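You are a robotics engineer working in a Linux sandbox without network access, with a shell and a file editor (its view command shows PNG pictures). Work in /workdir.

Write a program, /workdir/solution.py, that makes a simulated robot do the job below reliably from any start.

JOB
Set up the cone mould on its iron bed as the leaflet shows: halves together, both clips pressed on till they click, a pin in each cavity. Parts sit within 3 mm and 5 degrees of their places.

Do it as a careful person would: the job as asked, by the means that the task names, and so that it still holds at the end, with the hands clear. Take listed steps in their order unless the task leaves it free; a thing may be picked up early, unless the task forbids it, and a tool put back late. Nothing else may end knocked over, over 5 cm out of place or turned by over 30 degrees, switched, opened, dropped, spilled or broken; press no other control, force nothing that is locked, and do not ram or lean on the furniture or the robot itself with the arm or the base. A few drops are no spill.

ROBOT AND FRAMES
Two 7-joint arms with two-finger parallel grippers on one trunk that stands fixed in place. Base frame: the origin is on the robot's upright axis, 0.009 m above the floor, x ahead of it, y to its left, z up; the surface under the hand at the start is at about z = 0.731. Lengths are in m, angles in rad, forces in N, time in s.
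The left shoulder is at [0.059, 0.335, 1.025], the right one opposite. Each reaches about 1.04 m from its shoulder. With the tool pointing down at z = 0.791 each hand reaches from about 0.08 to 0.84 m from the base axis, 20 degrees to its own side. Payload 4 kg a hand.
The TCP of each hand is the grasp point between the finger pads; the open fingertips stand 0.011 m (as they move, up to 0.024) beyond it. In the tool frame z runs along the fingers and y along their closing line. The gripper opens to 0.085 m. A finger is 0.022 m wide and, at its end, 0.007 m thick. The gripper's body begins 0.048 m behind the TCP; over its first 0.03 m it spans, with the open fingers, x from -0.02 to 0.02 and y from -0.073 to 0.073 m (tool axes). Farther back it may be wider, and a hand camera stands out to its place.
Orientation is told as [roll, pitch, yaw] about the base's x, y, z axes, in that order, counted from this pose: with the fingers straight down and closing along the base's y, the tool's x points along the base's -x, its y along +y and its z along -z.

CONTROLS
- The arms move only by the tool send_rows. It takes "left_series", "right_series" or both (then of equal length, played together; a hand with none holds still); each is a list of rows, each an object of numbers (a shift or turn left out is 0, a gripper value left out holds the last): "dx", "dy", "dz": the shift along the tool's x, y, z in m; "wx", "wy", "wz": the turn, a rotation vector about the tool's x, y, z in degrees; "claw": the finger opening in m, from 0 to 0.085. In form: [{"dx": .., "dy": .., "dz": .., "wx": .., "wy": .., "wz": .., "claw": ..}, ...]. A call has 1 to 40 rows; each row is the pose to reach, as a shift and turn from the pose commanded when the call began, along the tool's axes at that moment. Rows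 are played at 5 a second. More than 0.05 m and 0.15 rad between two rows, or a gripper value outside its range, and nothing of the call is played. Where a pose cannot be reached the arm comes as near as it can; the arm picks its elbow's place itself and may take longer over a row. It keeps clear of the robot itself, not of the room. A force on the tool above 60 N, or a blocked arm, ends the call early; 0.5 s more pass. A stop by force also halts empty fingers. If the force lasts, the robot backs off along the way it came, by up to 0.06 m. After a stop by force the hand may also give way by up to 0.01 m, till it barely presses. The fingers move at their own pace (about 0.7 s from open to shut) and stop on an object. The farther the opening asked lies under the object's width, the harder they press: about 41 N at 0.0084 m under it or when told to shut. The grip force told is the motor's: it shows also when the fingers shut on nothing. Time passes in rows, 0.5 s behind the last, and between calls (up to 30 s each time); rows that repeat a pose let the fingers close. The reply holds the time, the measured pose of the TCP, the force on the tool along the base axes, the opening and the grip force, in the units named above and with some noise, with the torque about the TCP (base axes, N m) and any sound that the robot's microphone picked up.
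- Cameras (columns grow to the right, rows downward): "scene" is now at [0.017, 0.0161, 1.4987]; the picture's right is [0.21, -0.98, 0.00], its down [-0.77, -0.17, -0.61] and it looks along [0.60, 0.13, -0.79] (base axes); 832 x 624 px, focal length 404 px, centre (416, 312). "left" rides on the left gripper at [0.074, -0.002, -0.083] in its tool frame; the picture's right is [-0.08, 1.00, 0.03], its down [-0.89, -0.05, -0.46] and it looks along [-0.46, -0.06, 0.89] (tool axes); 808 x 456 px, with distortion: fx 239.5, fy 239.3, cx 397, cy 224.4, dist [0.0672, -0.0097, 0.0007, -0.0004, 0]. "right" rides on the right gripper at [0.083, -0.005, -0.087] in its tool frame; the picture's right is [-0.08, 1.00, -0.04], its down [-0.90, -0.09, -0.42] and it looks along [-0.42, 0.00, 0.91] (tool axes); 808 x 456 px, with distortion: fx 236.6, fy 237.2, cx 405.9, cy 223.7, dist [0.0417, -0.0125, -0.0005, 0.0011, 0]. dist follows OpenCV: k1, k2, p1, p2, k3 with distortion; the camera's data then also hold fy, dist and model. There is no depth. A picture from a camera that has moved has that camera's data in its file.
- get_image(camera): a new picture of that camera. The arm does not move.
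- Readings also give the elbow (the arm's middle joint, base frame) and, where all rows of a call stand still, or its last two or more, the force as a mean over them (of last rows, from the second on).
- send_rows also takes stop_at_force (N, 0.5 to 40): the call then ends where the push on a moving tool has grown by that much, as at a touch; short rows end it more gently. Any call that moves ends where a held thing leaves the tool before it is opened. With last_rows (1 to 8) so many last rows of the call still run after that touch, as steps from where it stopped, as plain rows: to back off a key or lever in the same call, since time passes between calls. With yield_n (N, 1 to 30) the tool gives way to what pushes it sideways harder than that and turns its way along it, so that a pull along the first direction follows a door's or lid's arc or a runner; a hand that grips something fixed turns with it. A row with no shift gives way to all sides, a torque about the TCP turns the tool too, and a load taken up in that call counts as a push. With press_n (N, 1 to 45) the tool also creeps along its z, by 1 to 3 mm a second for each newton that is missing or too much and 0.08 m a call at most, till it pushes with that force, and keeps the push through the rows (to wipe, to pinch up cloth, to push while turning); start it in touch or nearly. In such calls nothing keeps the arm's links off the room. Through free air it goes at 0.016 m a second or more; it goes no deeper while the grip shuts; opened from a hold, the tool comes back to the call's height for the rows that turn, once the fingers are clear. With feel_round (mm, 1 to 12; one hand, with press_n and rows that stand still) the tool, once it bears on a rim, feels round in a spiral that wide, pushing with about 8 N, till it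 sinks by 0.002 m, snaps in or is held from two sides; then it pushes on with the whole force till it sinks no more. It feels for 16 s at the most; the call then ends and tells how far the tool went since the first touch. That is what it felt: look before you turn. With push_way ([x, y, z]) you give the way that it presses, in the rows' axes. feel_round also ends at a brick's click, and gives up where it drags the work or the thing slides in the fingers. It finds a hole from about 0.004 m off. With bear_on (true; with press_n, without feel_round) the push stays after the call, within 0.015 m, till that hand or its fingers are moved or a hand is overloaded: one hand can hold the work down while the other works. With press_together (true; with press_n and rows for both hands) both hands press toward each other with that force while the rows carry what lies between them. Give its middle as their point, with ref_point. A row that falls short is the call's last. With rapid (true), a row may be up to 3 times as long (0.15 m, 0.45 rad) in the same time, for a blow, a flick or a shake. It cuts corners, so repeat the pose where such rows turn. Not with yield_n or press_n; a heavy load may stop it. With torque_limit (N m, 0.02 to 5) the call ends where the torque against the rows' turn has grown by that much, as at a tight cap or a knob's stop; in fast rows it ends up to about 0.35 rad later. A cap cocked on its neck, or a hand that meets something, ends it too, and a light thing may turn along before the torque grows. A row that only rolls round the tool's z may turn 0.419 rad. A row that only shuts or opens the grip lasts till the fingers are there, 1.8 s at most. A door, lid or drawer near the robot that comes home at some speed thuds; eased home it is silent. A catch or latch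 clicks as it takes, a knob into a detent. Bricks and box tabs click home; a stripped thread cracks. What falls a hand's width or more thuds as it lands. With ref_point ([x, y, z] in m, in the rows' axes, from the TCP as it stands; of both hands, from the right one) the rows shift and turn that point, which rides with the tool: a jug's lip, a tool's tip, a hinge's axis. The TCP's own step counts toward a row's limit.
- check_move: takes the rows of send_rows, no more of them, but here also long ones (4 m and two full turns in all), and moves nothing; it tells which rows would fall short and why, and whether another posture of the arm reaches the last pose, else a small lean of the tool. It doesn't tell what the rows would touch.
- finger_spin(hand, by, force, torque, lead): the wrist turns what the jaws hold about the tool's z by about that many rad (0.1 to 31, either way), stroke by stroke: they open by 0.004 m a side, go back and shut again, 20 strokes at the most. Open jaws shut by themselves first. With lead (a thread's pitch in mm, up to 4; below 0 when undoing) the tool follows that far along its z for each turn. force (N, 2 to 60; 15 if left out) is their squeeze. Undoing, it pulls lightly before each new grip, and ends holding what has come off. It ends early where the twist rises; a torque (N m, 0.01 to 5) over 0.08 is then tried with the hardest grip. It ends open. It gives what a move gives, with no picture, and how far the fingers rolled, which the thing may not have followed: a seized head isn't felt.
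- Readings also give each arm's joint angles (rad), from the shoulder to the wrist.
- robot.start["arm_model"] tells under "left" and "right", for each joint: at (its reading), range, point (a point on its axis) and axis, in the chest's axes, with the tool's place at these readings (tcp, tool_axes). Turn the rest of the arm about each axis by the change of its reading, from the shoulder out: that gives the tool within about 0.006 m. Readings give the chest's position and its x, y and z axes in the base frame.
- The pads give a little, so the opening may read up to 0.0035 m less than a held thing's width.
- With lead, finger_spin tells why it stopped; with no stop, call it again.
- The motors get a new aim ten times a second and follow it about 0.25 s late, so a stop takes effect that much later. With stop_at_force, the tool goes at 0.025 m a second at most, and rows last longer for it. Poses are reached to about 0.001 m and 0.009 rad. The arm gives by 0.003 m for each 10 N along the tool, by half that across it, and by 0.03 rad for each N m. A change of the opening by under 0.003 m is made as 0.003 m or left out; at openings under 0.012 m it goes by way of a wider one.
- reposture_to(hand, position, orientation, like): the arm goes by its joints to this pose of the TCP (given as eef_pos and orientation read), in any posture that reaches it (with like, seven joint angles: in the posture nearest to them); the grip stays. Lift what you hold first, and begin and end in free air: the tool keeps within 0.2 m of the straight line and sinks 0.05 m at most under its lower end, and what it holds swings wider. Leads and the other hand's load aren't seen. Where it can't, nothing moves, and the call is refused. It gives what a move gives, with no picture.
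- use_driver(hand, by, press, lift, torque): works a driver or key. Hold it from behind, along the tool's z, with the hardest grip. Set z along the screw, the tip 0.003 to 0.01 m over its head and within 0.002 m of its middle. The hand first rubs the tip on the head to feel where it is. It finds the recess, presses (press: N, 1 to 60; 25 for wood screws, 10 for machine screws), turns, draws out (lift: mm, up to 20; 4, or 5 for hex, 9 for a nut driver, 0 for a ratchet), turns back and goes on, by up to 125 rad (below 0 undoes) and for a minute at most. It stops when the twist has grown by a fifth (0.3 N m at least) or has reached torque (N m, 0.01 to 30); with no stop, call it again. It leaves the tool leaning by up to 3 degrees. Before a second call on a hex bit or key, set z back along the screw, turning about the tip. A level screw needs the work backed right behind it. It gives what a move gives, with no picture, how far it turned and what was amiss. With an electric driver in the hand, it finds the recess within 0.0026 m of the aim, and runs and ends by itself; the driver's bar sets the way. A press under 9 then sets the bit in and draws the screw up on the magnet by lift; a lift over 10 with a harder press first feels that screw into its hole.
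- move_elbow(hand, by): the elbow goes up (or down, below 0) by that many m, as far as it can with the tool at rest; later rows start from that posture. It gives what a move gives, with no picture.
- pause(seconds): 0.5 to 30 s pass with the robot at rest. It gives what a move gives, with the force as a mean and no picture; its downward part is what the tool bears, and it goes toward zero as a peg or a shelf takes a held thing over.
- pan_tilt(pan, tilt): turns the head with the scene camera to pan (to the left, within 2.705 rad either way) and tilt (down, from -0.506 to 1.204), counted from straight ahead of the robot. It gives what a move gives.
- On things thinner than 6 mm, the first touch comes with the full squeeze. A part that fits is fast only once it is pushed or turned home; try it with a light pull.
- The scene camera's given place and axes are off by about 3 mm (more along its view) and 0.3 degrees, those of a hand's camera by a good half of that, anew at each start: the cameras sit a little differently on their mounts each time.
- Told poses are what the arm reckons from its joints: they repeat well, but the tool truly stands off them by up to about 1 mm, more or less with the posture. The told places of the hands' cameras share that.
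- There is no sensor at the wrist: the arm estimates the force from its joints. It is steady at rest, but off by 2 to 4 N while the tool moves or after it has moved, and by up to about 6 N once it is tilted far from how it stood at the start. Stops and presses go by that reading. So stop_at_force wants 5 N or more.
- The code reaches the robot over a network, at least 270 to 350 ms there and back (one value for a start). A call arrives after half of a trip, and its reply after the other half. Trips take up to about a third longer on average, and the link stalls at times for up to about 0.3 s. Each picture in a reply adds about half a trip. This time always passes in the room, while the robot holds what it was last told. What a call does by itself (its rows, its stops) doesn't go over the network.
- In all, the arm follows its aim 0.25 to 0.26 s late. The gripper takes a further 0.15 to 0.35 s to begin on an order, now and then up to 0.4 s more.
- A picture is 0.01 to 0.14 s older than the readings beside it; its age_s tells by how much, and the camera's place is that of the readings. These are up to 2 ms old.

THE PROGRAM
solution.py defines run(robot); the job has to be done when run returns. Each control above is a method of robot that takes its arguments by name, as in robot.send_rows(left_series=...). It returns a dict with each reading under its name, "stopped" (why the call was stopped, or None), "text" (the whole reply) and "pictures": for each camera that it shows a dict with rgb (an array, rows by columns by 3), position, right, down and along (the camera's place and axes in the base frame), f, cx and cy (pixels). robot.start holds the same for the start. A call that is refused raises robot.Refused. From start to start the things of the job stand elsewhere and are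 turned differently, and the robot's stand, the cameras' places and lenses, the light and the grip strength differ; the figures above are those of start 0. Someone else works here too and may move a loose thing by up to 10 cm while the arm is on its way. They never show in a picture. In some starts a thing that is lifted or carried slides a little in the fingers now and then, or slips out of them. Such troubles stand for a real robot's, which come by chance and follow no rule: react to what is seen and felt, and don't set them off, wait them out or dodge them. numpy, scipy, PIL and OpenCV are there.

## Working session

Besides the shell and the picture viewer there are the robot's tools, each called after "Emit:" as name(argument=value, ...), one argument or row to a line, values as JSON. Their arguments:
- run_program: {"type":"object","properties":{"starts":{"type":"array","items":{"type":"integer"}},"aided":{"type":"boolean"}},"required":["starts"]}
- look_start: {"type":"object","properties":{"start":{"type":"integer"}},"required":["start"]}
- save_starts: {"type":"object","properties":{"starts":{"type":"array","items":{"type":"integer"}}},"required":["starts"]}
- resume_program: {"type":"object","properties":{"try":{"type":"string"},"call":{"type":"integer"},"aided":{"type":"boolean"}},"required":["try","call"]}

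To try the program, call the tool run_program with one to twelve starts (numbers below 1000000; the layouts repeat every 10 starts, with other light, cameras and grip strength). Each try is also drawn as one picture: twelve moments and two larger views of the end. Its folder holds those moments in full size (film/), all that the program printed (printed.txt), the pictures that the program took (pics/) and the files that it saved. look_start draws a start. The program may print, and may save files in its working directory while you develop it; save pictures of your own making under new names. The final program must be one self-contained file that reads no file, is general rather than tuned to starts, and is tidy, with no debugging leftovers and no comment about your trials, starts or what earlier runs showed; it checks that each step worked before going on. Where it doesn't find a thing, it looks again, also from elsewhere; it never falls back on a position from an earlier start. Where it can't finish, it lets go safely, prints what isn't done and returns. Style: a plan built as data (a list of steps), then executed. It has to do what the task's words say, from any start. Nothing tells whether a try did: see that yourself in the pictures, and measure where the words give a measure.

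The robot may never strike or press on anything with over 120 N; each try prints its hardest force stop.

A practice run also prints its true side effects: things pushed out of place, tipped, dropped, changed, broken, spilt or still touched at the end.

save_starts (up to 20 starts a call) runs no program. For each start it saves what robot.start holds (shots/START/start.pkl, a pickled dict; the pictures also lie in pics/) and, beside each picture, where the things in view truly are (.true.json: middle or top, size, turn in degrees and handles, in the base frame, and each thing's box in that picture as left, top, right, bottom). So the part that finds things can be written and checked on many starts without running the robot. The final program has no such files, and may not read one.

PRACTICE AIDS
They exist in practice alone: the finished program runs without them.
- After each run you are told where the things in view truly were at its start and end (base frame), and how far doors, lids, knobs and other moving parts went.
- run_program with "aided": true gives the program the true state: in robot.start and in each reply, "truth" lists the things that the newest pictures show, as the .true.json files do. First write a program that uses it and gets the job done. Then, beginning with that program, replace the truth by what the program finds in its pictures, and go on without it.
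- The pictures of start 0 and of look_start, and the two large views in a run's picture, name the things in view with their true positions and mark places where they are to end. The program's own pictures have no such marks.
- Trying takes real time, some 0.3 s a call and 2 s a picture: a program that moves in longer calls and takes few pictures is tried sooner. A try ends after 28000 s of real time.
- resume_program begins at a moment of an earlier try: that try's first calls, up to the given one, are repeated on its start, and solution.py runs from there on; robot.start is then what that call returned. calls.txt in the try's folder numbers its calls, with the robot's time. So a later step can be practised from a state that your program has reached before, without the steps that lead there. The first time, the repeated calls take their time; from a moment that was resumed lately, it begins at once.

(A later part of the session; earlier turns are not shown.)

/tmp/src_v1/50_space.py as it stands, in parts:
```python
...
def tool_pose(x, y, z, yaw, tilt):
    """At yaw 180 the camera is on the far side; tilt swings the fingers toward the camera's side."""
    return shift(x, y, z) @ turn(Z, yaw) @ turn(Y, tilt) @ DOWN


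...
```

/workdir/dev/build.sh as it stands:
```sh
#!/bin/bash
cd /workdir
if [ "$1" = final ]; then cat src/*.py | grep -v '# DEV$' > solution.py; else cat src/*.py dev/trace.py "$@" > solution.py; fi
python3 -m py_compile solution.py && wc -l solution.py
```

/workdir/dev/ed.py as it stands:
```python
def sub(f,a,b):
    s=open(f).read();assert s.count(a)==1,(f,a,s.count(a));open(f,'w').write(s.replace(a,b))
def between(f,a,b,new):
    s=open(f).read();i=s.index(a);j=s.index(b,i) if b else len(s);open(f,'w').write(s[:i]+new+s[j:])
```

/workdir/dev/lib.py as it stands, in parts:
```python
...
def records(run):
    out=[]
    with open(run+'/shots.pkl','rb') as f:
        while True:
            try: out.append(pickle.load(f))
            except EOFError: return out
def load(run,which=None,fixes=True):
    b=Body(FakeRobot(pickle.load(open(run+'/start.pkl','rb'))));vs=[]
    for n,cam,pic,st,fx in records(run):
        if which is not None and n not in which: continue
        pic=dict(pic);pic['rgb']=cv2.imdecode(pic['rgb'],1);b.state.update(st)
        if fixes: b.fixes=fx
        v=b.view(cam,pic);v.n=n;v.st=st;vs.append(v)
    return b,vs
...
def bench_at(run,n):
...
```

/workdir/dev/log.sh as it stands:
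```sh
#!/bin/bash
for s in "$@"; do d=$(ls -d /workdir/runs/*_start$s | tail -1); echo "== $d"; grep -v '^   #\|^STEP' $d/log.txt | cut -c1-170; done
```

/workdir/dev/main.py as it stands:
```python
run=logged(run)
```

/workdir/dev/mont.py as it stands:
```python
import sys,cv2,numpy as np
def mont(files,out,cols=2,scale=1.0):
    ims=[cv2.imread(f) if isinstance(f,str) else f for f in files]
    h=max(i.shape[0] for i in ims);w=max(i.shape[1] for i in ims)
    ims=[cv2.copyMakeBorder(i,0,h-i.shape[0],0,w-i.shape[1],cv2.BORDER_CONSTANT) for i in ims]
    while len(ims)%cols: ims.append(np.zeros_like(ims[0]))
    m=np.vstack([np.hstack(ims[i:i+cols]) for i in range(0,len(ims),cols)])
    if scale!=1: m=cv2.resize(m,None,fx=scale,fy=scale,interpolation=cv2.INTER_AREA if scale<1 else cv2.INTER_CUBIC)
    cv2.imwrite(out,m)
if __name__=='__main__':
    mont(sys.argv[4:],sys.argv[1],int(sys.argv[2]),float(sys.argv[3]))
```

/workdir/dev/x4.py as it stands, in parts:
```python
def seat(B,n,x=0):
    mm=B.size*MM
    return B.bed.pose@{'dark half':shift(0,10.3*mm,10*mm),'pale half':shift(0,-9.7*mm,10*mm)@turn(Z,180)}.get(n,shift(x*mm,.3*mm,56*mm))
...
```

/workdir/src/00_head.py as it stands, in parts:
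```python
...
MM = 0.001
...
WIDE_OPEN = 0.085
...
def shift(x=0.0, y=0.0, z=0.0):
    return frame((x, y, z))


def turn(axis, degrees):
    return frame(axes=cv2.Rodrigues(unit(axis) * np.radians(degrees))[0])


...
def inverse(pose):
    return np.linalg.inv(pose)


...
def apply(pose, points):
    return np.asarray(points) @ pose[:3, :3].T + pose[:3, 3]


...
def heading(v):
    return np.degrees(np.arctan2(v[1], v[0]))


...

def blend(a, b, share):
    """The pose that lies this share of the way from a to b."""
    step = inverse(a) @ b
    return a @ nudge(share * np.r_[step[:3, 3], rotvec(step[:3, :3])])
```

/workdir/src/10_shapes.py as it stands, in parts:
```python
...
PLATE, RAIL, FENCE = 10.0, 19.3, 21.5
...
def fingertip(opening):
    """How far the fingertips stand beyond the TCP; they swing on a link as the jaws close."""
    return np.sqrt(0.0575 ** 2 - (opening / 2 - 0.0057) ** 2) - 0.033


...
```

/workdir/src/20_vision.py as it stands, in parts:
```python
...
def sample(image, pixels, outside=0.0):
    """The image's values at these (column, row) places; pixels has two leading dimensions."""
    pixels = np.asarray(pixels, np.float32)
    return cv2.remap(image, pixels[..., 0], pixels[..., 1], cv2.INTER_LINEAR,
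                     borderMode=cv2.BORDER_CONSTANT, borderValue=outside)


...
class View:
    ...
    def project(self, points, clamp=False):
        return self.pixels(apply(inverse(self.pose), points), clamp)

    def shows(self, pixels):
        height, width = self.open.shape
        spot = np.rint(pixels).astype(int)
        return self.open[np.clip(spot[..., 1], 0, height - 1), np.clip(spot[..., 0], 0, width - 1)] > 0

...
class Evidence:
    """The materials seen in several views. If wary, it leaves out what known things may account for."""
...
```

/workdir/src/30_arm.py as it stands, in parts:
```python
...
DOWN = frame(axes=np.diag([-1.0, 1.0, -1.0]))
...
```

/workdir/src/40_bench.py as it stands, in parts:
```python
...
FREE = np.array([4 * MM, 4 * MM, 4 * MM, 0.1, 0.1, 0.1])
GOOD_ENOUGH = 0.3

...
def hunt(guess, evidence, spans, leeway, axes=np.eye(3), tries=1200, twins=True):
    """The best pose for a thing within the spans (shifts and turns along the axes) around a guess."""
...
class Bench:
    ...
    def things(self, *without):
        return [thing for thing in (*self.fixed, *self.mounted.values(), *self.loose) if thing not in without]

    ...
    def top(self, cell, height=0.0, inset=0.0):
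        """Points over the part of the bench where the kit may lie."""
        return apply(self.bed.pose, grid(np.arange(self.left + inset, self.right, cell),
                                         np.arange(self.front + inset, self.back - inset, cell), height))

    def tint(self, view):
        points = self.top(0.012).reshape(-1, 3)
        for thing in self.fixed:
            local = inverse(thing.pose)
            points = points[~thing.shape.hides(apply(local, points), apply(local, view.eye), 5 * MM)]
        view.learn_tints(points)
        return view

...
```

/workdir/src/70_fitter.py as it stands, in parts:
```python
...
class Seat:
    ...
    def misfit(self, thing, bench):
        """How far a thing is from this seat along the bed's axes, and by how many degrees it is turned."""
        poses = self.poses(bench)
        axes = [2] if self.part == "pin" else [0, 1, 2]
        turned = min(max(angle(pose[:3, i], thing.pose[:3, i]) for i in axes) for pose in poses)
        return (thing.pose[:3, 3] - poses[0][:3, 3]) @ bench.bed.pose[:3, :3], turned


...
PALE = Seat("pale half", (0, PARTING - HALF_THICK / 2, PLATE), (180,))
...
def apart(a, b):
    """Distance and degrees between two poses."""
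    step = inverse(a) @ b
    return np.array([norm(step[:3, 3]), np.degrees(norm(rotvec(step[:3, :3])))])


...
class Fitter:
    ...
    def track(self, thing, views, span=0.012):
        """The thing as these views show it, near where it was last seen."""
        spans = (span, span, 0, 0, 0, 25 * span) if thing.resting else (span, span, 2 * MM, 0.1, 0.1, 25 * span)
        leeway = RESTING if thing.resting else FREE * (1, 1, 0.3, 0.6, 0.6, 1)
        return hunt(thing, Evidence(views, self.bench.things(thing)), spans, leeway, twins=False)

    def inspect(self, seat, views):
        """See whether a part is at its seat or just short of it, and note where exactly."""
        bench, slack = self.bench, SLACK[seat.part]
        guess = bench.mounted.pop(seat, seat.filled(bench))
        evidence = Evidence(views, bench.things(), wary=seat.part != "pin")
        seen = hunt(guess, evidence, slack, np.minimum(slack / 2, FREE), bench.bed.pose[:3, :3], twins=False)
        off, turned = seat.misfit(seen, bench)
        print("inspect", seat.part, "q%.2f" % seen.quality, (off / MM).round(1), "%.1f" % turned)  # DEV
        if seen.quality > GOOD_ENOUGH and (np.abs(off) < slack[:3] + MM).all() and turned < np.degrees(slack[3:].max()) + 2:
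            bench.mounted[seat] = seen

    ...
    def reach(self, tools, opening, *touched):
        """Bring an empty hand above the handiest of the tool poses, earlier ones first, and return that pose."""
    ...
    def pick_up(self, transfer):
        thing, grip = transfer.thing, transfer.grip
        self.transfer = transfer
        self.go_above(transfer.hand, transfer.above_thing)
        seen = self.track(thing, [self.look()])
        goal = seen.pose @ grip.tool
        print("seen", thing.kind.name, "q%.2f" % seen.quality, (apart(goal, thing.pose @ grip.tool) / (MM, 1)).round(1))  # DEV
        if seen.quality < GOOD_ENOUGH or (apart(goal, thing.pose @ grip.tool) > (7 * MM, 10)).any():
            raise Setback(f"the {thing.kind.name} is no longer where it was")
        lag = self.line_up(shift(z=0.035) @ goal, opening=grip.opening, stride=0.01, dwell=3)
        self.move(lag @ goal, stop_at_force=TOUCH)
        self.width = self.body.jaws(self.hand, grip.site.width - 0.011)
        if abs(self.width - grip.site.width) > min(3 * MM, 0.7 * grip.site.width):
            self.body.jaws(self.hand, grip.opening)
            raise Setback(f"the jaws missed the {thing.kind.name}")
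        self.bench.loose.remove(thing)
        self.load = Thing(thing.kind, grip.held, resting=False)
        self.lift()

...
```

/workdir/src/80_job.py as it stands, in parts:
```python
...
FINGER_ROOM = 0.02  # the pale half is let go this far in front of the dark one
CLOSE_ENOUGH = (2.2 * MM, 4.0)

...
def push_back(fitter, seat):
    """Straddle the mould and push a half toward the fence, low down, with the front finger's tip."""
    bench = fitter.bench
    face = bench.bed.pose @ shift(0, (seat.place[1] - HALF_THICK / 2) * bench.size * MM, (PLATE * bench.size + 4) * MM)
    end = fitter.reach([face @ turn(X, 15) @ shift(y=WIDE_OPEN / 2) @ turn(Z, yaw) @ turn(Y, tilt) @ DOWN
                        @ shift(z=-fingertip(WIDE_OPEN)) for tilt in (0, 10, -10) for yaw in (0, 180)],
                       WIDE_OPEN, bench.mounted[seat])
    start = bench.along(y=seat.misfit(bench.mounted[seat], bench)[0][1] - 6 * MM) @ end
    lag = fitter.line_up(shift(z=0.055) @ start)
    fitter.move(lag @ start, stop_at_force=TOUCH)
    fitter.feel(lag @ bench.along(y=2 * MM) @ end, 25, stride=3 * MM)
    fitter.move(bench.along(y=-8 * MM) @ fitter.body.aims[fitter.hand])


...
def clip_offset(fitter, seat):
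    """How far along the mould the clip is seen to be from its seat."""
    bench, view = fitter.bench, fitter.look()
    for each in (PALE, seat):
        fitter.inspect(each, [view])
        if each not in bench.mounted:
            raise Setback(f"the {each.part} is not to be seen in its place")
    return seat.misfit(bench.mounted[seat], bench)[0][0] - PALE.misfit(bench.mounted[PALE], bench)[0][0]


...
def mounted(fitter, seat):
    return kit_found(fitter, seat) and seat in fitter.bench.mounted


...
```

```bash
cd /workdir && cat > /tmp/e.py <<'EOF'
import sys;sys.path.insert(0,'dev')
from ed import *
J='src/80_job.py';F='src/70_fitter.py'
sub(J,'(PLATE * bench.size + 4) * MM)','(PLATE * bench.size + 4.6) * MM)')
sub(J,'''    end = fitter.reach([face @ turn(X, 15) @ shift(y=WIDE_OPEN / 2) @ turn(Z, yaw) @ turn(Y, tilt) @ DOWN
                        @ shift(z=-fingertip(WIDE_OPEN)) for tilt in (0, 10, -10) for yaw in (0, 180)],
''','''    end = fitter.reach([face @ shift(z=abs(tilt) * 0.2 * MM) @ turn(X, 15) @ shift(y=WIDE_OPEN / 2) @ tool_pose(0, 0, 0, yaw, tilt)
                        @ shift(z=-fingertip(WIDE_OPEN)) for tilt in (0, 10, -10) for yaw in (0, 180)],
''')
sub(J,"    return seat.misfit(bench.mounted[seat], bench)[0][0] - PALE.misfit(bench.mounted[PALE], bench)[0][0]","    return seat.misfit(bench.mounted[seat], bench)[0][0]")
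sub(F,'''        return hunt(thing, Evidence(views, self.bench.things(thing)), spans, leeway, twins=False)
''','''        seen = hunt(thing, Evidence(views, self.bench.things(thing)), spans, leeway, twins=False)
        return replace(seen, pose=unspun(seen.pose, thing.pose)) if thing.kind.name == "pin" else seen
''')
sub('src/00_head.py','''def blend(a, b, share):''','''def unspun(pose, like):
    """The pose, turned about its own z until it is as near as it can be to another."""
    step = inverse(pose) @ like
    return pose @ turn(Z, heading((step[0, 0] + step[1, 1], step[1, 0] - step[0, 1])))


def blend(a, b, share):''')
sub(F,"if seen.quality > GOOD_ENOUGH and (np.abs(off) < slack[:3] + MM).all()","if seen.quality > CONVINCING and (np.abs(off) < slack[:3] + 3 * MM).all()")
sub(F,"if seen.quality < GOOD_ENOUGH or (apart(goal","if seen.quality < CONVINCING or (apart(goal")
sub('src/40_bench.py',"GOOD_ENOUGH = 0.3","GOOD_ENOUGH, CONVINCING = 0.3, 0.37")
sub(J,"CLOSE_ENOUGH = (2.2 * MM, 4.0)","CLOSE_ENOUGH = (2.6 * MM, 4.0)")
EOF
python3 /tmp/e.py && dev/build.sh dev/main.py
```

```text
2155 solution.py
```

Emit:
run_program(
  starts=[46,47,48,49,51,52,53],
)

```text
start 46: the program ran to its end; ended at 894 s after 357 calls; force stops 0; side effects: none; picture: runs/013_start46/film.png
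truly, at the start (base frame, m): dark mould half middle [0.396, 0.32, 0.759], turned 20.0 degrees; pale mould half middle [0.81, -0.254, 0.759], turned -46.0 degrees; piercing pin middle [0.62, 0.235, 0.751], turned -71.0 degrees; piercing pin middle [0.756, 0.349, 0.751], turned 45.0 degrees; piercing pin middle [0.693, 0.01, 0.751], turned 171.0 degrees; piercing pin middle [0.558, 0.197, 0.751], turned -11.0 degrees; red spring clip middle [0.659, -0.19, 0.745], turned 5.0 degrees; red spring clip middle [0.545, -0.068, 0.745], turned -66.0 degrees; ring burr middle [0.618, -0.427, 0.749], turned -111.0 degrees; burr spindle middle [0.762, -0.404, 0.817], turned -84.0 degrees; mould leaflet middle [0.864, 0.046, 0.873], turned -83.0 degrees
truly, at the end (base frame, m): dark mould half middle [0.653, 0.022, 0.768], turned -83.0 degrees; pale mould half middle [0.638, 0.02, 0.768], turned -83.0 degrees; piercing pin middle [0.648, 0.006, 0.782], turned 68.0 degrees; piercing pin middle [0.645, 0.036, 0.782], turned 6.0 degrees; piercing pin middle [0.693, 0.01, 0.751], turned 171.0 degrees; piercing pin middle [0.653, -0.023, 0.782], turned 81.0 degrees; red spring clip middle [0.656, -0.048, 0.777], turned -83.0 degrees; red spring clip middle [0.639, 0.09, 0.777], turned -83.0 degrees; ring burr middle [0.618, -0.427, 0.749], turned -111.0 degrees
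#182 put a pin in cavity 2: the hand was stopped: stopped in row 5 (left hand): the held thing left the tool; the commanded pose is now the measured one
#240 put a pin in cavity 1: neither hand can take the pin as it lies
#256 put a pin in cavity 1: neither hand can take the pin as it lies
#272 put a pin in cavity 1: neither hand can take the pin as it lies
#288 put a pin in cavity 1: neither hand can take the pin as it lies
#306 put a pin in cavity 1: neither hand can take the pin as it lies
#322 put a pin in cavity 1: neither hand can take the pin as it lies
#338 put a pin in cavity 1: neither hand can take the pin as it lies
#356 put a pin in cavity 1: neither hand can take the pin as it lies
#357 Not done: put a pin in cavity 1; check the mould; centre the pin in cavity 1

start 47: the program ran to its end; ended at 916 s after 376 calls; force stops 0; side effects: none; picture: runs/013_start47/film.png
truly, at the start (base frame, m): dark mould half middle [0.551, 0.27, 0.762], turned -6.0 degrees; pale mould half middle [0.43, -0.068, 0.762], turned -140.0 degrees; piercing pin middle [0.498, 0.396, 0.755], turned -114.0 degrees; piercing pin middle [0.525, 0.14, 0.755], turned -78.0 degrees; piercing pin middle [0.693, 0.338, 0.755], turned -59.0 degrees; piercing pin middle [0.614, 0.43, 0.755], turned -175.0 degrees; red spring clip middle [0.689, -0.166, 0.748], turned -122.0 degrees; red spring clip middle [0.76, -0.246, 0.748], turned -56.0 degrees
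truly, at the end (base frame, m): dark mould half middle [0.696, 0.106, 0.772], turned -85.0 degrees; pale mould half middle [0.681, 0.105, 0.772], turned -85.0 degrees; piercing pin middle [0.689, 0.123, 0.789], turned 80.0 degrees; piercing pin middle [0.691, 0.091, 0.785], turned 82.0 degrees; piercing pin middle [0.693, 0.339, 0.755], turned -61.0 degrees; piercing pin middle [0.694, 0.063, 0.785], turned 81.0 degrees; red spring clip middle [0.684, 0.175, 0.781], turned 96.0 degrees; red spring clip middle [0.697, 0.037, 0.781], turned -85.0 degrees; ring burr middle [0.627, -0.351, 0.752], turned -65.0 degrees
#67 put the left clip on: the clip is no longer where it was
#243 put a pin in cavity 1: reposture_to was refused: it found no way there; nothing moved
#275 put a pin in cavity 1: no loose pin is to be seen
#292 put a pin in cavity 1: neither hand can take the pin as it lies
#308 put a pin in cavity 1: neither hand can take the pin as it lies
#324 put a pin in cavity 1: neither hand can take the pin as it lies
#340 put a pin in cavity 1: neither hand can take the pin as it lies
#356 put a pin in cavity 1: neither hand can take the pin as it lies
#374 put a pin in cavity 1: neither hand can take the pin as it lies
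#375 Not done: put a pin in cavity 1; centre the pin in cavity 1; centre the pin in cavity 2

start 48: the program ran to its end; ended at 735 s after 264 calls; force stops 0; side effects: none; picture: runs/013_start48/film.png
truly, at the start (base frame, m): dark mould half middle [0.58, 0.215, 0.76], turned 91.0 degrees; pale mould half middle [0.617, -0.124, 0.76], turned -70.0 degrees; piercing pin middle [0.523, 0.008, 0.752], turned -17.0 degrees; piercing pin middle [0.734, 0.223, 0.752], turned 31.0 degrees; piercing pin middle [0.621, 0.372, 0.752], turned 50.0 degrees; piercing pin middle [0.713, 0.055, 0.752], turned 138.0 degrees; red spring clip middle [0.787, -0.079, 0.746], turned -103.0 degrees; red spring clip middle [0.709, -0.177, 0.746], turned -119.0 degrees; powder drawer middle [0.638, -0.538, 0.754], turned -93.0 degrees; ring burr middle [0.669, -0.441, 0.749], turned -47.0 degrees; burr spindle middle [0.761, -0.38, 0.819], turned -86.0 degrees; brass hopper middle [0.789, -0.459, 0.764], turned -86.0 degrees; green bridge bar middle [0.671, -0.857, 0.744], turned -90.0 degrees
truly, at the end (base frame, m): dark mould half middle [0.668, 0.05, 0.77], turned -85.0 degrees; pale mould half middle [0.652, 0.048, 0.77], turned -85.0 degrees; piercing pin middle [0.665, 0.004, 0.784], turned 95.0 degrees; piercing pin middle [0.66, 0.064, 0.784], turned 79.0 degrees; piercing pin middle [0.659, 0.094, 0.784], turned 79.0 degrees; piercing pin middle [0.663, 0.034, 0.784], turned 116.0 degrees; red spring clip middle [0.668, -0.023, 0.779], turned -86.0 degrees; red spring clip middle [0.657, 0.121, 0.779], turned -85.0 degrees
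#264 The cone mould is set up.

start 49: the program ran to its end; ended at 684 s after 256 calls; force stops 0; side effects: none; picture: runs/013_start49/film.png
truly, at the start (base frame, m): dark mould half middle [0.501, -0.106, 0.761], turned 162.0 degrees; pale mould half middle [0.692, -0.178, 0.761], turned 50.0 degrees; piercing pin middle [0.542, 0.079, 0.754], turned -52.0 degrees; piercing pin middle [0.694, 0.177, 0.754], turned -69.0 degrees; piercing pin middle [0.676, 0.1, 0.754], turned 49.0 degrees; piercing pin middle [0.785, 0.076, 0.754], turned 60.0 degrees; red spring clip middle [0.526, -0.029, 0.747], turned -170.0 degrees; red spring clip middle [0.71, -0.292, 0.747], turned -116.0 degrees; burr spindle middle [0.674, -0.486, 0.816], turned -97.0 degrees; ring burr middle [0.528, -0.523, 0.751], turned -55.0 degrees; powder drawer middle [0.553, -0.605, 0.756], turned -74.0 degrees
truly, at the end (base frame, m): dark mould half middle [0.656, -0.046, 0.77], turned 83.0 degrees; pale mould half middle [0.67, -0.048, 0.77], turned 83.0 degrees; piercing pin middle [0.542, 0.079, 0.754], turned -52.0 degrees; piercing pin middle [0.694, 0.177, 0.754], turned -69.0 degrees; piercing pin middle [0.676, 0.1, 0.754], turned 49.0 degrees; piercing pin middle [0.785, 0.076, 0.754], turned 60.0 degrees; red spring clip middle [0.669, 0.021, 0.78], turned 83.0 degrees; red spring clip middle [0.71, -0.292, 0.747], turned -116.0 degrees; ring burr middle [0.528, -0.523, 0.751], turned -55.0 degrees; powder drawer middle [0.553, -0.605, 0.756], turned -74.0 degrees; burr spindle middle [0.674, -0.486, 0.816], turned -97.0 degrees
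#34 stand the pale half in front of it: neither hand can take the pale half as it lies
#100 press the left clip till it clicks: the pale half is not to be seen in its place
#119 press the left clip till it clicks: the pale half is not to be seen in its place
#138 press the left clip till it clicks: the pale half is not to be seen in its place
#159 press the left clip till it clicks: the pale half is not to be seen in its place
#178 press the left clip till it clicks: the pale half is not to be seen in its place
#197 press the left clip till it clicks: the pale half is not to be seen in its place
#218 press the left clip till it clicks: the pale half is not to be seen in its place
#238 press the left clip till it clicks: the pale half is not to be seen in its place
#256 Not done: press the left clip till it clicks; put the right clip on; press the right clip till it clicks; put a pin in cavity 4; put a pin in cavity 3

start 51: the program ran to its end; ended at 1078 s after 417 calls; force stops 0; side effects: none; picture: runs/013_start51/film.png
truly, at the start (base frame, m): dark mould half middle [0.457, 0.092, 0.754], turned -95.0 degrees; pale mould half middle [0.675, -0.144, 0.754], turned -117.0 degrees; piercing pin middle [0.689, 0.32, 0.746], turned 127.0 degrees; piercing pin middle [0.497, 0.326, 0.746], turned 148.0 degrees; piercing pin middle [0.63, 0.134, 0.746], turned 81.0 degrees; piercing pin middle [0.584, 0.198, 0.746], turned 88.0 degrees; red spring clip middle [0.735, -0.006, 0.739], turned 95.0 degrees; red spring clip middle [0.51, -0.144, 0.739], turned -89.0 degrees
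truly, at the end (base frame, m): dark mould half middle [0.638, -0.012, 0.764], turned -92.0 degrees; pale mould half middle [0.623, -0.011, 0.764], turned -92.0 degrees; piercing pin middle [0.631, -0.026, 0.778], turned 98.0 degrees; piercing pin middle [0.63, -0.058, 0.778], turned 74.0 degrees; piercing pin middle [0.633, 0.003, 0.778], turned 57.0 degrees; piercing pin middle [0.635, 0.035, 0.778], turned -32.0 degrees; red spring clip middle [0.636, 0.061, 0.773], turned 88.0 degrees; red spring clip middle [0.63, -0.084, 0.773], turned -92.0 degrees; ring burr middle [0.498, -0.469, 0.743], turned -144.0 degrees; powder drawer middle [0.598, -0.533, 0.748], turned -54.0 degrees
#81 press the left clip till it clicks: the clip is not to be seen in its place
#112 put the right clip on: the clip is no longer where it was
#136 put the right clip on: reposture_to was refused: it found no way there; nothing moved
#216 put a pin in cavity 3: the hand was stopped: stopped in row 5 (left hand): the held thing left the tool; the commanded pose is now the measured one
#335 put a pin in cavity 1: the hand was stopped: stopped in row 5 (right hand): the held thing left the tool; the commanded pose is now the measured one
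#353 put a pin in cavity 1: no loose pin is to be seen
#377 put a pin in cavity 1: the left arm was stopped on its way: stopped in row 4 (left hand): the held thing left the tool; the commanded pose is now the 
#416 The cone mould is set up.

start 52: the program ran to its end; ended at 657 s after 261 calls; force stops 0; side effects: none; picture: runs/013_start52/film.png
truly, at the start (base frame, m): dark mould half middle [0.465, -0.27, 0.762], turned 18.0 degrees; pale mould half middle [0.735, 0.054, 0.762], turned -57.0 degrees; piercing pin middle [0.487, -0.036, 0.754], turned -156.0 degrees; piercing pin middle [0.929, 0.168, 0.754], turned 81.0 degrees; piercing pin middle [0.518, 0.054, 0.754], turned 5.0 degrees; piercing pin middle [0.752, -0.093, 0.754], turned 10.0 degrees; red spring clip middle [0.63, -0.273, 0.747], turned -155.0 degrees; red spring clip middle [0.608, -0.392, 0.747], turned 19.0 degrees; ring burr middle [0.546, -0.49, 0.75], turned -119.0 degrees; burr spindle middle [0.696, -0.535, 0.815], turned -93.0 degrees; powder drawer middle [0.539, -0.619, 0.756], turned -146.0 degrees
truly, at the end (base frame, m): dark mould half middle [0.656, -0.099, 0.772], turned -92.0 degrees; pale mould half middle [0.64, -0.098, 0.772], turned -92.0 degrees; piercing pin middle [0.649, -0.114, 0.787], turned 73.0 degrees; piercing pin middle [0.652, -0.051, 0.787], turned 57.0 degrees; piercing pin middle [0.648, -0.145, 0.787], turned 73.0 degrees; piercing pin middle [0.65, -0.083, 0.787], turned 72.0 degrees; red spring clip middle [0.654, -0.024, 0.781], turned -92.0 degrees; red spring clip middle [0.648, -0.173, 0.781], turned -92.0 degrees; ring burr middle [0.546, -0.49, 0.75], turned -119.0 degrees; powder drawer middle [0.539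, -0.619, 0.756], turned -146.0 degrees
#209 put a pin in cavity 1: reposture_to was refused: it found no way there; nothing moved
#260 The cone mould is set up.

start 53: the program ran to its end; ended at 542 s after 206 calls; force stops 0; side effects: none; picture: runs/013_start53/film.png
truly, at the start (base frame, m): dark mould half middle [0.651, 0.041, 0.753], turned 121.0 degrees; pale mould half middle [0.925, 0.491, 0.753], turned -27.0 degrees; piercing pin middle [0.519, 0.263, 0.745], turned -92.0 degrees; piercing pin middle [0.593, 0.196, 0.745], turned 179.0 degrees; piercing pin middle [0.649, 0.34, 0.745], turned 154.0 degrees; piercing pin middle [0.572, 0.482, 0.745], turned 136.0 degrees; red spring clip middle [0.722, -0.102, 0.739], turned -157.0 degrees; red spring clip middle [0.605, -0.237, 0.739], turned -144.0 degrees; ring burr middle [0.72, -0.29, 0.742], turned -77.0 degrees; burr spindle middle [0.803, -0.271, 0.809], turned -86.0 degrees; powder drawer middle [0.67, -0.408, 0.747], turned -73.0 degrees; brass hopper middle [0.857, -0.35, 0.758], turned -133.0 degrees
truly, at the end (base frame, m): dark mould half middle [0.715, 0.16, 0.762], turned -86.0 degrees; pale mould half middle [0.7, 0.159, 0.762], turned -86.0 degrees; piercing pin middle [0.709, 0.174, 0.776], turned 80.0 degrees; piercing pin middle [0.713, 0.117, 0.776], turned 90.0 degrees; piercing pin middle [0.707, 0.203, 0.776], turned 93.0 degrees; piercing pin middle [0.711, 0.146, 0.776], turned 79.0 degrees; red spring clip middle [0.705, 0.229, 0.771], turned 93.0 degrees; red spring clip middle [0.714, 0.091, 0.771], turned -86.0 degrees
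#206 The cone mould is set up.
```

```bash
cd /workdir && dev/log.sh 49 | head -40; dev/log.sh 47 | head -70
```

```text
== /workdir/runs/013_start49
stock 36s pale q0.54 FREE [ 1.048 -0.417  0.796] | dark q0.68 [ 0.69  -0.178  0.761] | clip q0.57 [ 0.52  -0.03   0.747] | clip q0.53 [ 0.707 -0.294  0.747] | pin q0.60 [
CARRY dark half [ 0.69  -0.178  0.761]>[ 0.669 -0.048  0.749] 0.5 r c[ 0 31] o24 tilt -0>0 az -40>83 g0.0
seen dark half q0.87 [1.1 0.2]
load q0.77 [-0.9  0.1  0.6] 0.4 q0.76 [-1.1  0.1  0.7] 0.5
inspect dark half q0.86 [-0.5  0.3 -0.7] 0.3
stand the pale half in front of it: neither hand can take the pale half as it lies
inspect dark half q0.67 [-0.9 -0.2 -0.4] 0.5
inspect pale half q0.05 [ 0.1  1.9 -0. ] 0.5
stock 20s pale q0.39 [ 0.498 -0.11   0.762] | clip q0.57 [ 0.707 -0.295  0.748] | clip q0.55 [ 0.521 -0.03   0.748] | pin q0.57 [0.791 0.073 0.752] | pin q0.60 [0.686 0.1
CARRY pale half [ 0.498 -0.11   0.762]>[ 0.631 -0.043  0.749] 0.6 r c[ 0 31] o24 tilt -15>-15 az 162>83 g0.0
seen pale half q0.38 [1.5 0.3]
load q0.76 [ 0.2 -0.3  1.6] 0.3 q0.76 [ 0.1 -0.3  1.6] 0.3
inspect pale half q0.81 [  0.5 -19.9  -1.4] 0.2
inspect dark half q0.87 [ 1.3 -0.2 -0.4] 0.7
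inspect pale half q0.60 [ 1.1  0.4 -0.4] 0.8
CARRY clip [ 0.521 -0.03   0.748]>[0.669 0.02  0.792] 1.7 l c[ 0 -6] o24 tilt -30>60 az 9>-97 g0.8
seen clip q0.75 [3.2 0.9]
load q0.65 [-0.9  0.4 -0.2] 0.6 q0.64 [-1.6  0.3 -0. ] 2.8
inspect pale half q0.22 [ 1.3 -0.4 -0.8] 0.6
press the left clip till it clicks: the pale half is not to be seen in its place
inspect dark half q0.57 [ 0.1 -0.8 -0.6] 0.6
inspect pale half q0.57 [ 0.1 -0.7 -0.5] 0.4
inspect clip q0.65 [0.3 0.3 0.8] 0.3
stock 4s clip q0.52 [ 0.707 -0.294  0.747] | pin q0.59 [0.68  0.095 0.752] | pin q0.61 [0.686 0.175 0.752] | pin q0.61 [0.791 0.073 0.752] | pin q0.60 [0.535 0.074 0.752]
inspect pale half q0.22 [ 1.1  0.1 -1. ] 0.4
press the left clip till it clicks: the pale half is not to be seen in its place
inspect dark half q0.60 [ 0.3 -0.8 -0.5] 0.7
inspect pale half q0.47 [ 0.1 -0.6 -0.1] 0.1
inspect clip q0.68 [0.4 0.2 1. ] 0.6
stock 4s clip q0.56 FREE [ 0.707 -0.294  0.747] | pin q0.61 [0.79  0.073 0.752] | pin q0.64 [0.686 0.175 0.752] | pin q0.63 [0.68  0.095 0.752] | pin q0.65 [0.535 0.074 0
inspect pale half q0.22 [ 1.6 -0.2 -1.4] 0.5
press the left clip till it clicks: the pale half is not to be seen in its place
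inspect dark half q0.55 [-0.2 -0.5 -0.5] 0.6
inspect pale half q0.42 [-0.1 -0.1 -0.2] 0.1
inspect clip q0.63 [ 0.5 -0.1  1.2] 1.7
stock 11s clip q0.54 [ 0.707 -0.295  0.747] | pin q0.59 [0.686 0.175 0.752] | pin q0.56 [0.681 0.095 0.752] | pin q0.58 [0.535 0.075 0.752] | pin q0.55 [0.791 0.074 0.752
inspect pale half q0.23 [ 0.6  0.4 -0.3] 0.3
press the left clip till it clicks: the pale half is not to be seen in its place
inspect dark half q0.59 [-0.  -1.  -0.3] 0.6
== /workdir/runs/013_start47
stock 8s pale q0.72 [ 0.43  -0.068  0.761] | dark q0.69 [0.551 0.275 0.762] | clip q0.59 [ 0.762 -0.249  0.747] | clip q0.59 [ 0.687 -0.17   0.747] | pin q0.60 [0.491 0.4
CARRY dark half [0.551 0.275 0.762]>[0.7   0.106 0.749] 0.6 l c[ 0 31] o24 tilt 0>-0 az 84>95 g0.0
seen dark half q0.85 [0.3 0.1]
load q0.63 [-0.6 -0.5  0.1] 0.4 q0.63 [-0.6 -0.5  0.2] 0.4
inspect dark half q0.75 [-1.  -0.2  0.1] 0.3
CARRY pale half [ 0.43  -0.068  0.761]>[0.662 0.103 0.749] 0.8 l c[ 0 31] o24 tilt 8>8 az -139>-85 g0.0
seen pale half q0.91 [0.6 0.1]
load q0.70 [-0.2 -0.2  0.4] 0.6 q0.71 [-0.3 -0.2  0.5] 0.7
inspect pale half q0.89 [ -0.2 -19.9   0. ] 0.2
inspect dark half q0.86 [-0.3  0.4  0.6] 0.4
inspect pale half q0.88 [-0.5  0.3  0.1] 0.3
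CARRY clip [ 0.687 -0.17   0.747]>[0.516 0.052 0.748] 0.9 r c[ 0 -7] o24 tilt 0>0 az -33>0 g0.2
seen clip q0.00 [1.2 0.6]
put the left clip on: the clip is no longer where it was
inspect dark half q0.76 [-0.2 -0.4  0.5] 0.2
inspect pale half q0.80 [-0.1 -0.2  0.3] 0.2
inspect clip q0.07 [-2.8 -0.4 -1.8] 2.8
stock 7s clip q0.56 [ 0.762 -0.249  0.747] | clip q0.60 [ 0.753 -0.18   0.747] | pin q0.61 [0.491 0.4   0.752] | pin q0.63 [0.687 0.335 0.753] | pin q0.61 [0.518 0.139 0.
CARRY clip [ 0.753 -0.18   0.747]>[0.516 0.052 0.748] 1.1 r c[ 0 -6] o24 tilt -0>0 az -25>0 g0.2
seen clip q0.52 [1.5 0.2]
load q0.44 [-0.7 -0.1  1.3] 1.6 q0.49 [ 1.   0.7 -2.1] 0.9
left q0.50 [0.8 0.1]
CARRY clip [0.526 0.052 0.748]>[0.684 0.175 0.793] 2.2 l c[ 0 -6] o24 tilt -30>60 az 0>-85 g0.9
seen clip q0.75 [1.3 0.4]
load q0.49 [-1.1 -0.4  0.4] 0.3 q0.67 [-4.4 -0.3  2.8] 4.2
inspect pale half q0.87 [-0.7 -0.7  0.1] 0.2
inspect clip q0.63 [-0.1  0.   1.8] 1.7
CARRY clip [ 0.762 -0.249  0.747]>[0.516 0.052 0.748] 1.5 r c[ 0 -6] o24 tilt -15>-15 az -56>180 g0.5
seen clip q0.45 [2.  0.5]
load q0.51 [ 0.2 -0.  -1.2] 0.2 q0.52 [ 0.8  0.  -2. ] 0.2
left q0.42 [0.2 0.3]
CARRY clip [0.525 0.052 0.748]>[0.697 0.037 0.793] 1.9 r c[ 0 -6] o24 tilt -30>60 az 0>95 g0.9
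seen clip q0.62 [3.3 0. ]
load q0.54 [ 0.3  0.1 -0.4] 0.3 q0.54 [ 0.4  0.2 -0.9] 1.3
inspect pale half q0.82 [-0.7 -0.6 -0.1] 0.4
inspect clip q0.55 [-0.1  0.7  2.8] 2.3
CARRY pin [0.614 0.438 0.752]>[0.694 0.063 0.793] 2.5 l c[ 0 22] o24 tilt -23>80 az -85>-10 g0.6
seen pin q0.62 [0.6 0.4]
load q0.68 [-0.3 -0.5 -0.3] 0.6 q0.66 [-0.7 -0.5  0. ] 0.9
inspect pin q0.72 [ 0.3 -2.6  4.3] 1.0
CARRY pin [0.518 0.139 0.752]>[0.692 0.092 0.793] 2.6 l c[ 0 22] o24 tilt -22>81 az 11>-10 g0.6
seen pin q0.78 [1.5 0.5]
load q0.69 [ 0.1 -0.2  0.1] 0.5 q0.64 [-0.4 -0.1  0.7] 0.5
inspect pin q0.74 [ 1.3 -2.4  2.3] 0.8
CARRY pin [0.491 0.4   0.752]>[0.689 0.121 0.793] 3.2 l c[ 0 22] o24 tilt -22>80 az -25>-10 g0.7
seen pin q0.67 [1.9 1.8]
load q0.55 [-0.6 -0.9 -0.5] 0.2 q0.45 [-2.1 -0.7  0.8] 1.2
inspect pin q0.68 [-0.2  1.2  0.5] 1.4
CARRY pin [0.687 0.335 0.753]>[0.686 0.15  0.793] 5.1 l c[ 0 22] o15 tilt 60>-43 az 30>-70 g2.2
seen pin q0.64 [2.  1.4]
   REFUSED reposture_to was refused: it found no way there; nothing moved
put a pin in cavity 1: reposture_to was refused: it found no way there; nothing moved
inspect dark half q0.62 [-0.4  0.2  0.4] 0.8
inspect pale half q0.74 [-1.  -0.6 -0.1] 0.4
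inspect clip q0.64 [ 0.1  0.8 -0.3] 1.5
inspect clip q0.67 [ 0.9  0.5 -0. ] 1.3
inspect pin q0.38 [10.2 -1.8 -6.8] 15.1
inspect pin q0.64 [-2.1  0.4  3.3] 2.0
inspect pin q0.71 [ 0.7  0.1 -0. ] 1.1
inspect pin q0.69 [0.2 0.1 0.3] 1.7
stock 0s 
inspect dark half q0.64 [-0.4 -0.3  0.1] 0.7
inspect pale half q0.87 [-0.4 -0.9 -0.1] 0.3
inspect clip q0.71 [-0.2  0.2 -1. ] 1.5
inspect clip q0.71 [ 0.5 -0.  -1. ] 2.3
inspect pin q0.42 [17.7 -0.5 -5.9] 28.8
inspect pin q0.67 [-2.9  0.3  3.6] 3.0
inspect pin q0.71 [ 0.2 -0.2 -0.3] 0.7
inspect pin q0.69 [-0.2 -0.4 -0.1] 2.0
```

View /workdir/runs/013_start49/film.png

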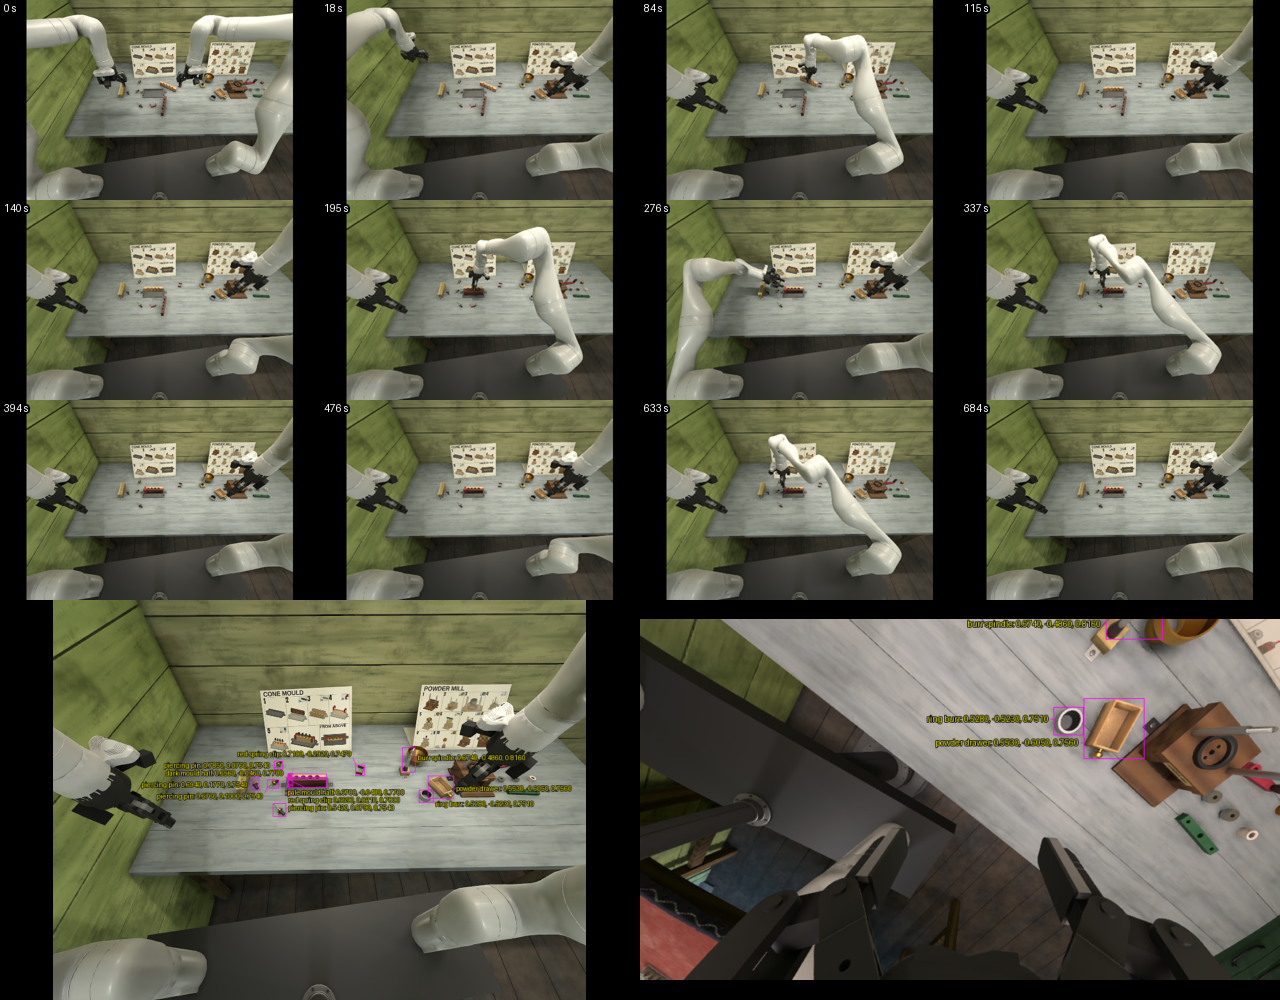

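```bash
cd /workdir && cat > dev/hue.py <<'EOF'
from lib import *
for run in sorted(glob.glob('runs/01[1-9]_*')):
    i=int(run.split('start')[1])
    B=bench_at(run,0)
    recs=records(run)[:7]
    b,vs=load(run,[r[0] for r in recs])
    fx=records(run)[7][4]
    out=[]
    for v in vs: v.pose=v.told@fx[v.camera]; B.tint(v)
    L=[t for t in B.loose if t.resting]
    if i==49: L+= [t for t in bench_at(run,45).loose if 'half' in t.kind.name]
    for t in [t for t in L if 'half' in t.kind.name]+[t for t in L if 'clip' in t.kind.name][:1]:
        s=t.kind.name[:4]
        for cam in ('scene','left','right'):
            C=[]
            for v in vs:
                if v.camera!=cam: continue
                px=v.project(B.top(0.012).reshape(-1,3));px=px[v.shows(px)]
                col=sample(v.image,px[None])[0]; w=np.log((col[:,0]+8)/(col[:,2]+8)); be=np.median(col[w<=np.percentile(w,25)+0.15],0)
                px=v.project(apply(t.pose,t.kind.probes[0][2]));px=px[v.shows(px)]
                if len(px): C.append(np.log((sample(v.image,px[None])[0]+8)/(be+8)))
            if C:
                C=np.vstack(C);r=C[:,0]-C[:,1];y=C[:,1]-C[:,2]
                if 'clip' in s: k=r>np.median(r);r,y,C=r[k],y[k],C[k]
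                s+=' [h%3.0f c%.2f l%5.2f]'%(np.median(np.degrees(np.arctan2(y,r))),np.median(np.hypot(r,y)),np.median(C[:,1]))
        out.append(s)
    print(i,' '.join(out))
EOF
python3 dev/hue.py
```

```text
42 pale [h 66 c0.47 l-0.08] [h 70 c0.48 l 0.03] [h 72 c0.63 l-0.07] dark [h 38 c0.39 l-0.60] [h 49 c0.46 l-1.13] [h 49 c0.52 l-0.78] clip [h  6 c0.36 l-0.58] [h 13 c0.63 l-0.81] [h 16 c0.70 l-0.80]
43 pale [h 61 c0.42 l-0.43] [h 62 c0.50 l-0.49] dark [h 29 c0.40 l-1.02] [h 28 c0.38 l-0.68] [h 27 c0.42 l-0.98] clip [h -6 c0.63 l-1.12] [h -5 c0.58 l-1.32] [h -6 c0.40 l-0.75]
40 pale [h 65 c0.45 l-0.43] [h 69 c0.39 l-0.08] [h 66 c0.42 l-0.09] dark [h 38 c0.38 l-0.92] [h 44 c0.34 l-0.89] [h 38 c0.31 l-0.87] clip [h -7 c0.45 l-0.62] [h  0 c0.50 l-0.78] [h -6 c0.74 l-1.00]
41 pale [h 60 c0.31 l-0.19] [h 54 c0.34 l-0.00] [h 58 c0.32 l-0.09] dark [h 28 c0.37 l-1.13] [h 14 c0.32 l-0.83] [h 26 c0.34 l-0.64] clip [h  3 c0.35 l-0.87] [h -2 c0.44 l-0.85] [h  6 c0.51 l-0.95]
44 pale [h 54 c0.34 l-0.08] [h 59 c0.35 l 0.03] [h 58 c0.41 l 0.01] dark [h 26 c0.40 l-0.92] [h 28 c0.35 l-0.48] [h 32 c0.50 l-1.14] clip [h  4 c0.41 l-0.62] [h  7 c0.66 l-0.63] [h  8 c0.54 l-0.60]
45 pale [h 64 c0.35 l-0.19] [h 68 c0.39 l 0.12] [h 68 c0.35 l 0.12] dark [h 44 c0.44 l-1.16] [h 43 c0.40 l-0.80] [h 46 c0.54 l-1.19] clip [h -5 c0.38 l-0.78] [h -3 c0.70 l-1.12] [h -4 c0.46 l-0.80]
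46 pale [h 65 c0.36 l-0.27] [h 64 c0.37 l-0.37] [h 63 c0.33 l-0.13] dark [h 41 c0.45 l-1.06] [h 32 c0.41 l-1.04] [h 39 c0.47 l-1.31] clip [h -2 c0.43 l-0.71] [h -7 c0.57 l-1.07] [h -6 c0.36 l-0.62]
47 pale [h 65 c0.32 l-0.09] [h 63 c0.40 l-0.36] [h 60 c0.36 l 0.25] dark [h 35 c0.43 l-0.87] [h 26 c0.34 l-0.50] [h 32 c0.45 l-1.06] clip [h  3 c0.39 l-0.70] [h  2 c0.58 l-0.78] [h  1 c0.40 l-0.56]
48 pale [h 64 c0.36 l-0.18] [h 62 c0.38 l-0.05] [h 59 c0.35 l-0.05] dark [h 38 c0.47 l-1.13] [h 32 c0.33 l-0.79] [h 33 c0.46 l-1.04] clip [h  5 c0.34 l-0.60] [h  6 c0.45 l-0.86] [h  2 c0.51 l-0.84]
49 dark [h 46 c0.35 l-0.25] [h 55 c0.40 l-0.45] [h 49 c0.31 l 0.09] pale [h 11 c0.32 l-0.52] [h 28 c0.44 l-1.47] [h 11 c0.34 l-0.68] clip [h -8 c0.22 l-0.51] [h -4 c0.46 l-0.92] [h-12 c0.42 l-0.85]
51 pale [h 63 c0.31 l-0.05] [h 69 c0.32 l 0.05] [h 67 c0.30 l 0.05] dark [h 35 c0.37 l-0.97] [h 39 c0.27 l-0.58] [h 40 c0.33 l-0.52] clip [h  1 c0.30 l-0.67] [h 11 c0.45 l-0.59] [h  9 c0.47 l-0.71]
52 pale [h 65 c0.45 l-0.19] [h 63 c0.42 l-0.19] [h 64 c0.50 l-0.13] dark [h 41 c0.44 l-0.97] [h 38 c0.41 l-1.09] [h 38 c0.41 l-1.12] clip [h -0 c0.63 l-0.78] [h -6 c0.76 l-1.17] [h -4 c0.51 l-0.59]
53 pale [h 65 c0.44 l-0.24] [h 66 c0.51 l-0.31] dark [h 37 c0.46 l-0.83] [h 35 c0.37 l-0.50] [h 40 c0.51 l-0.80] clip [h -4 c0.60 l-1.00] [h -2 c0.68 l-1.08] [h -3 c0.62 l-0.80]
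```

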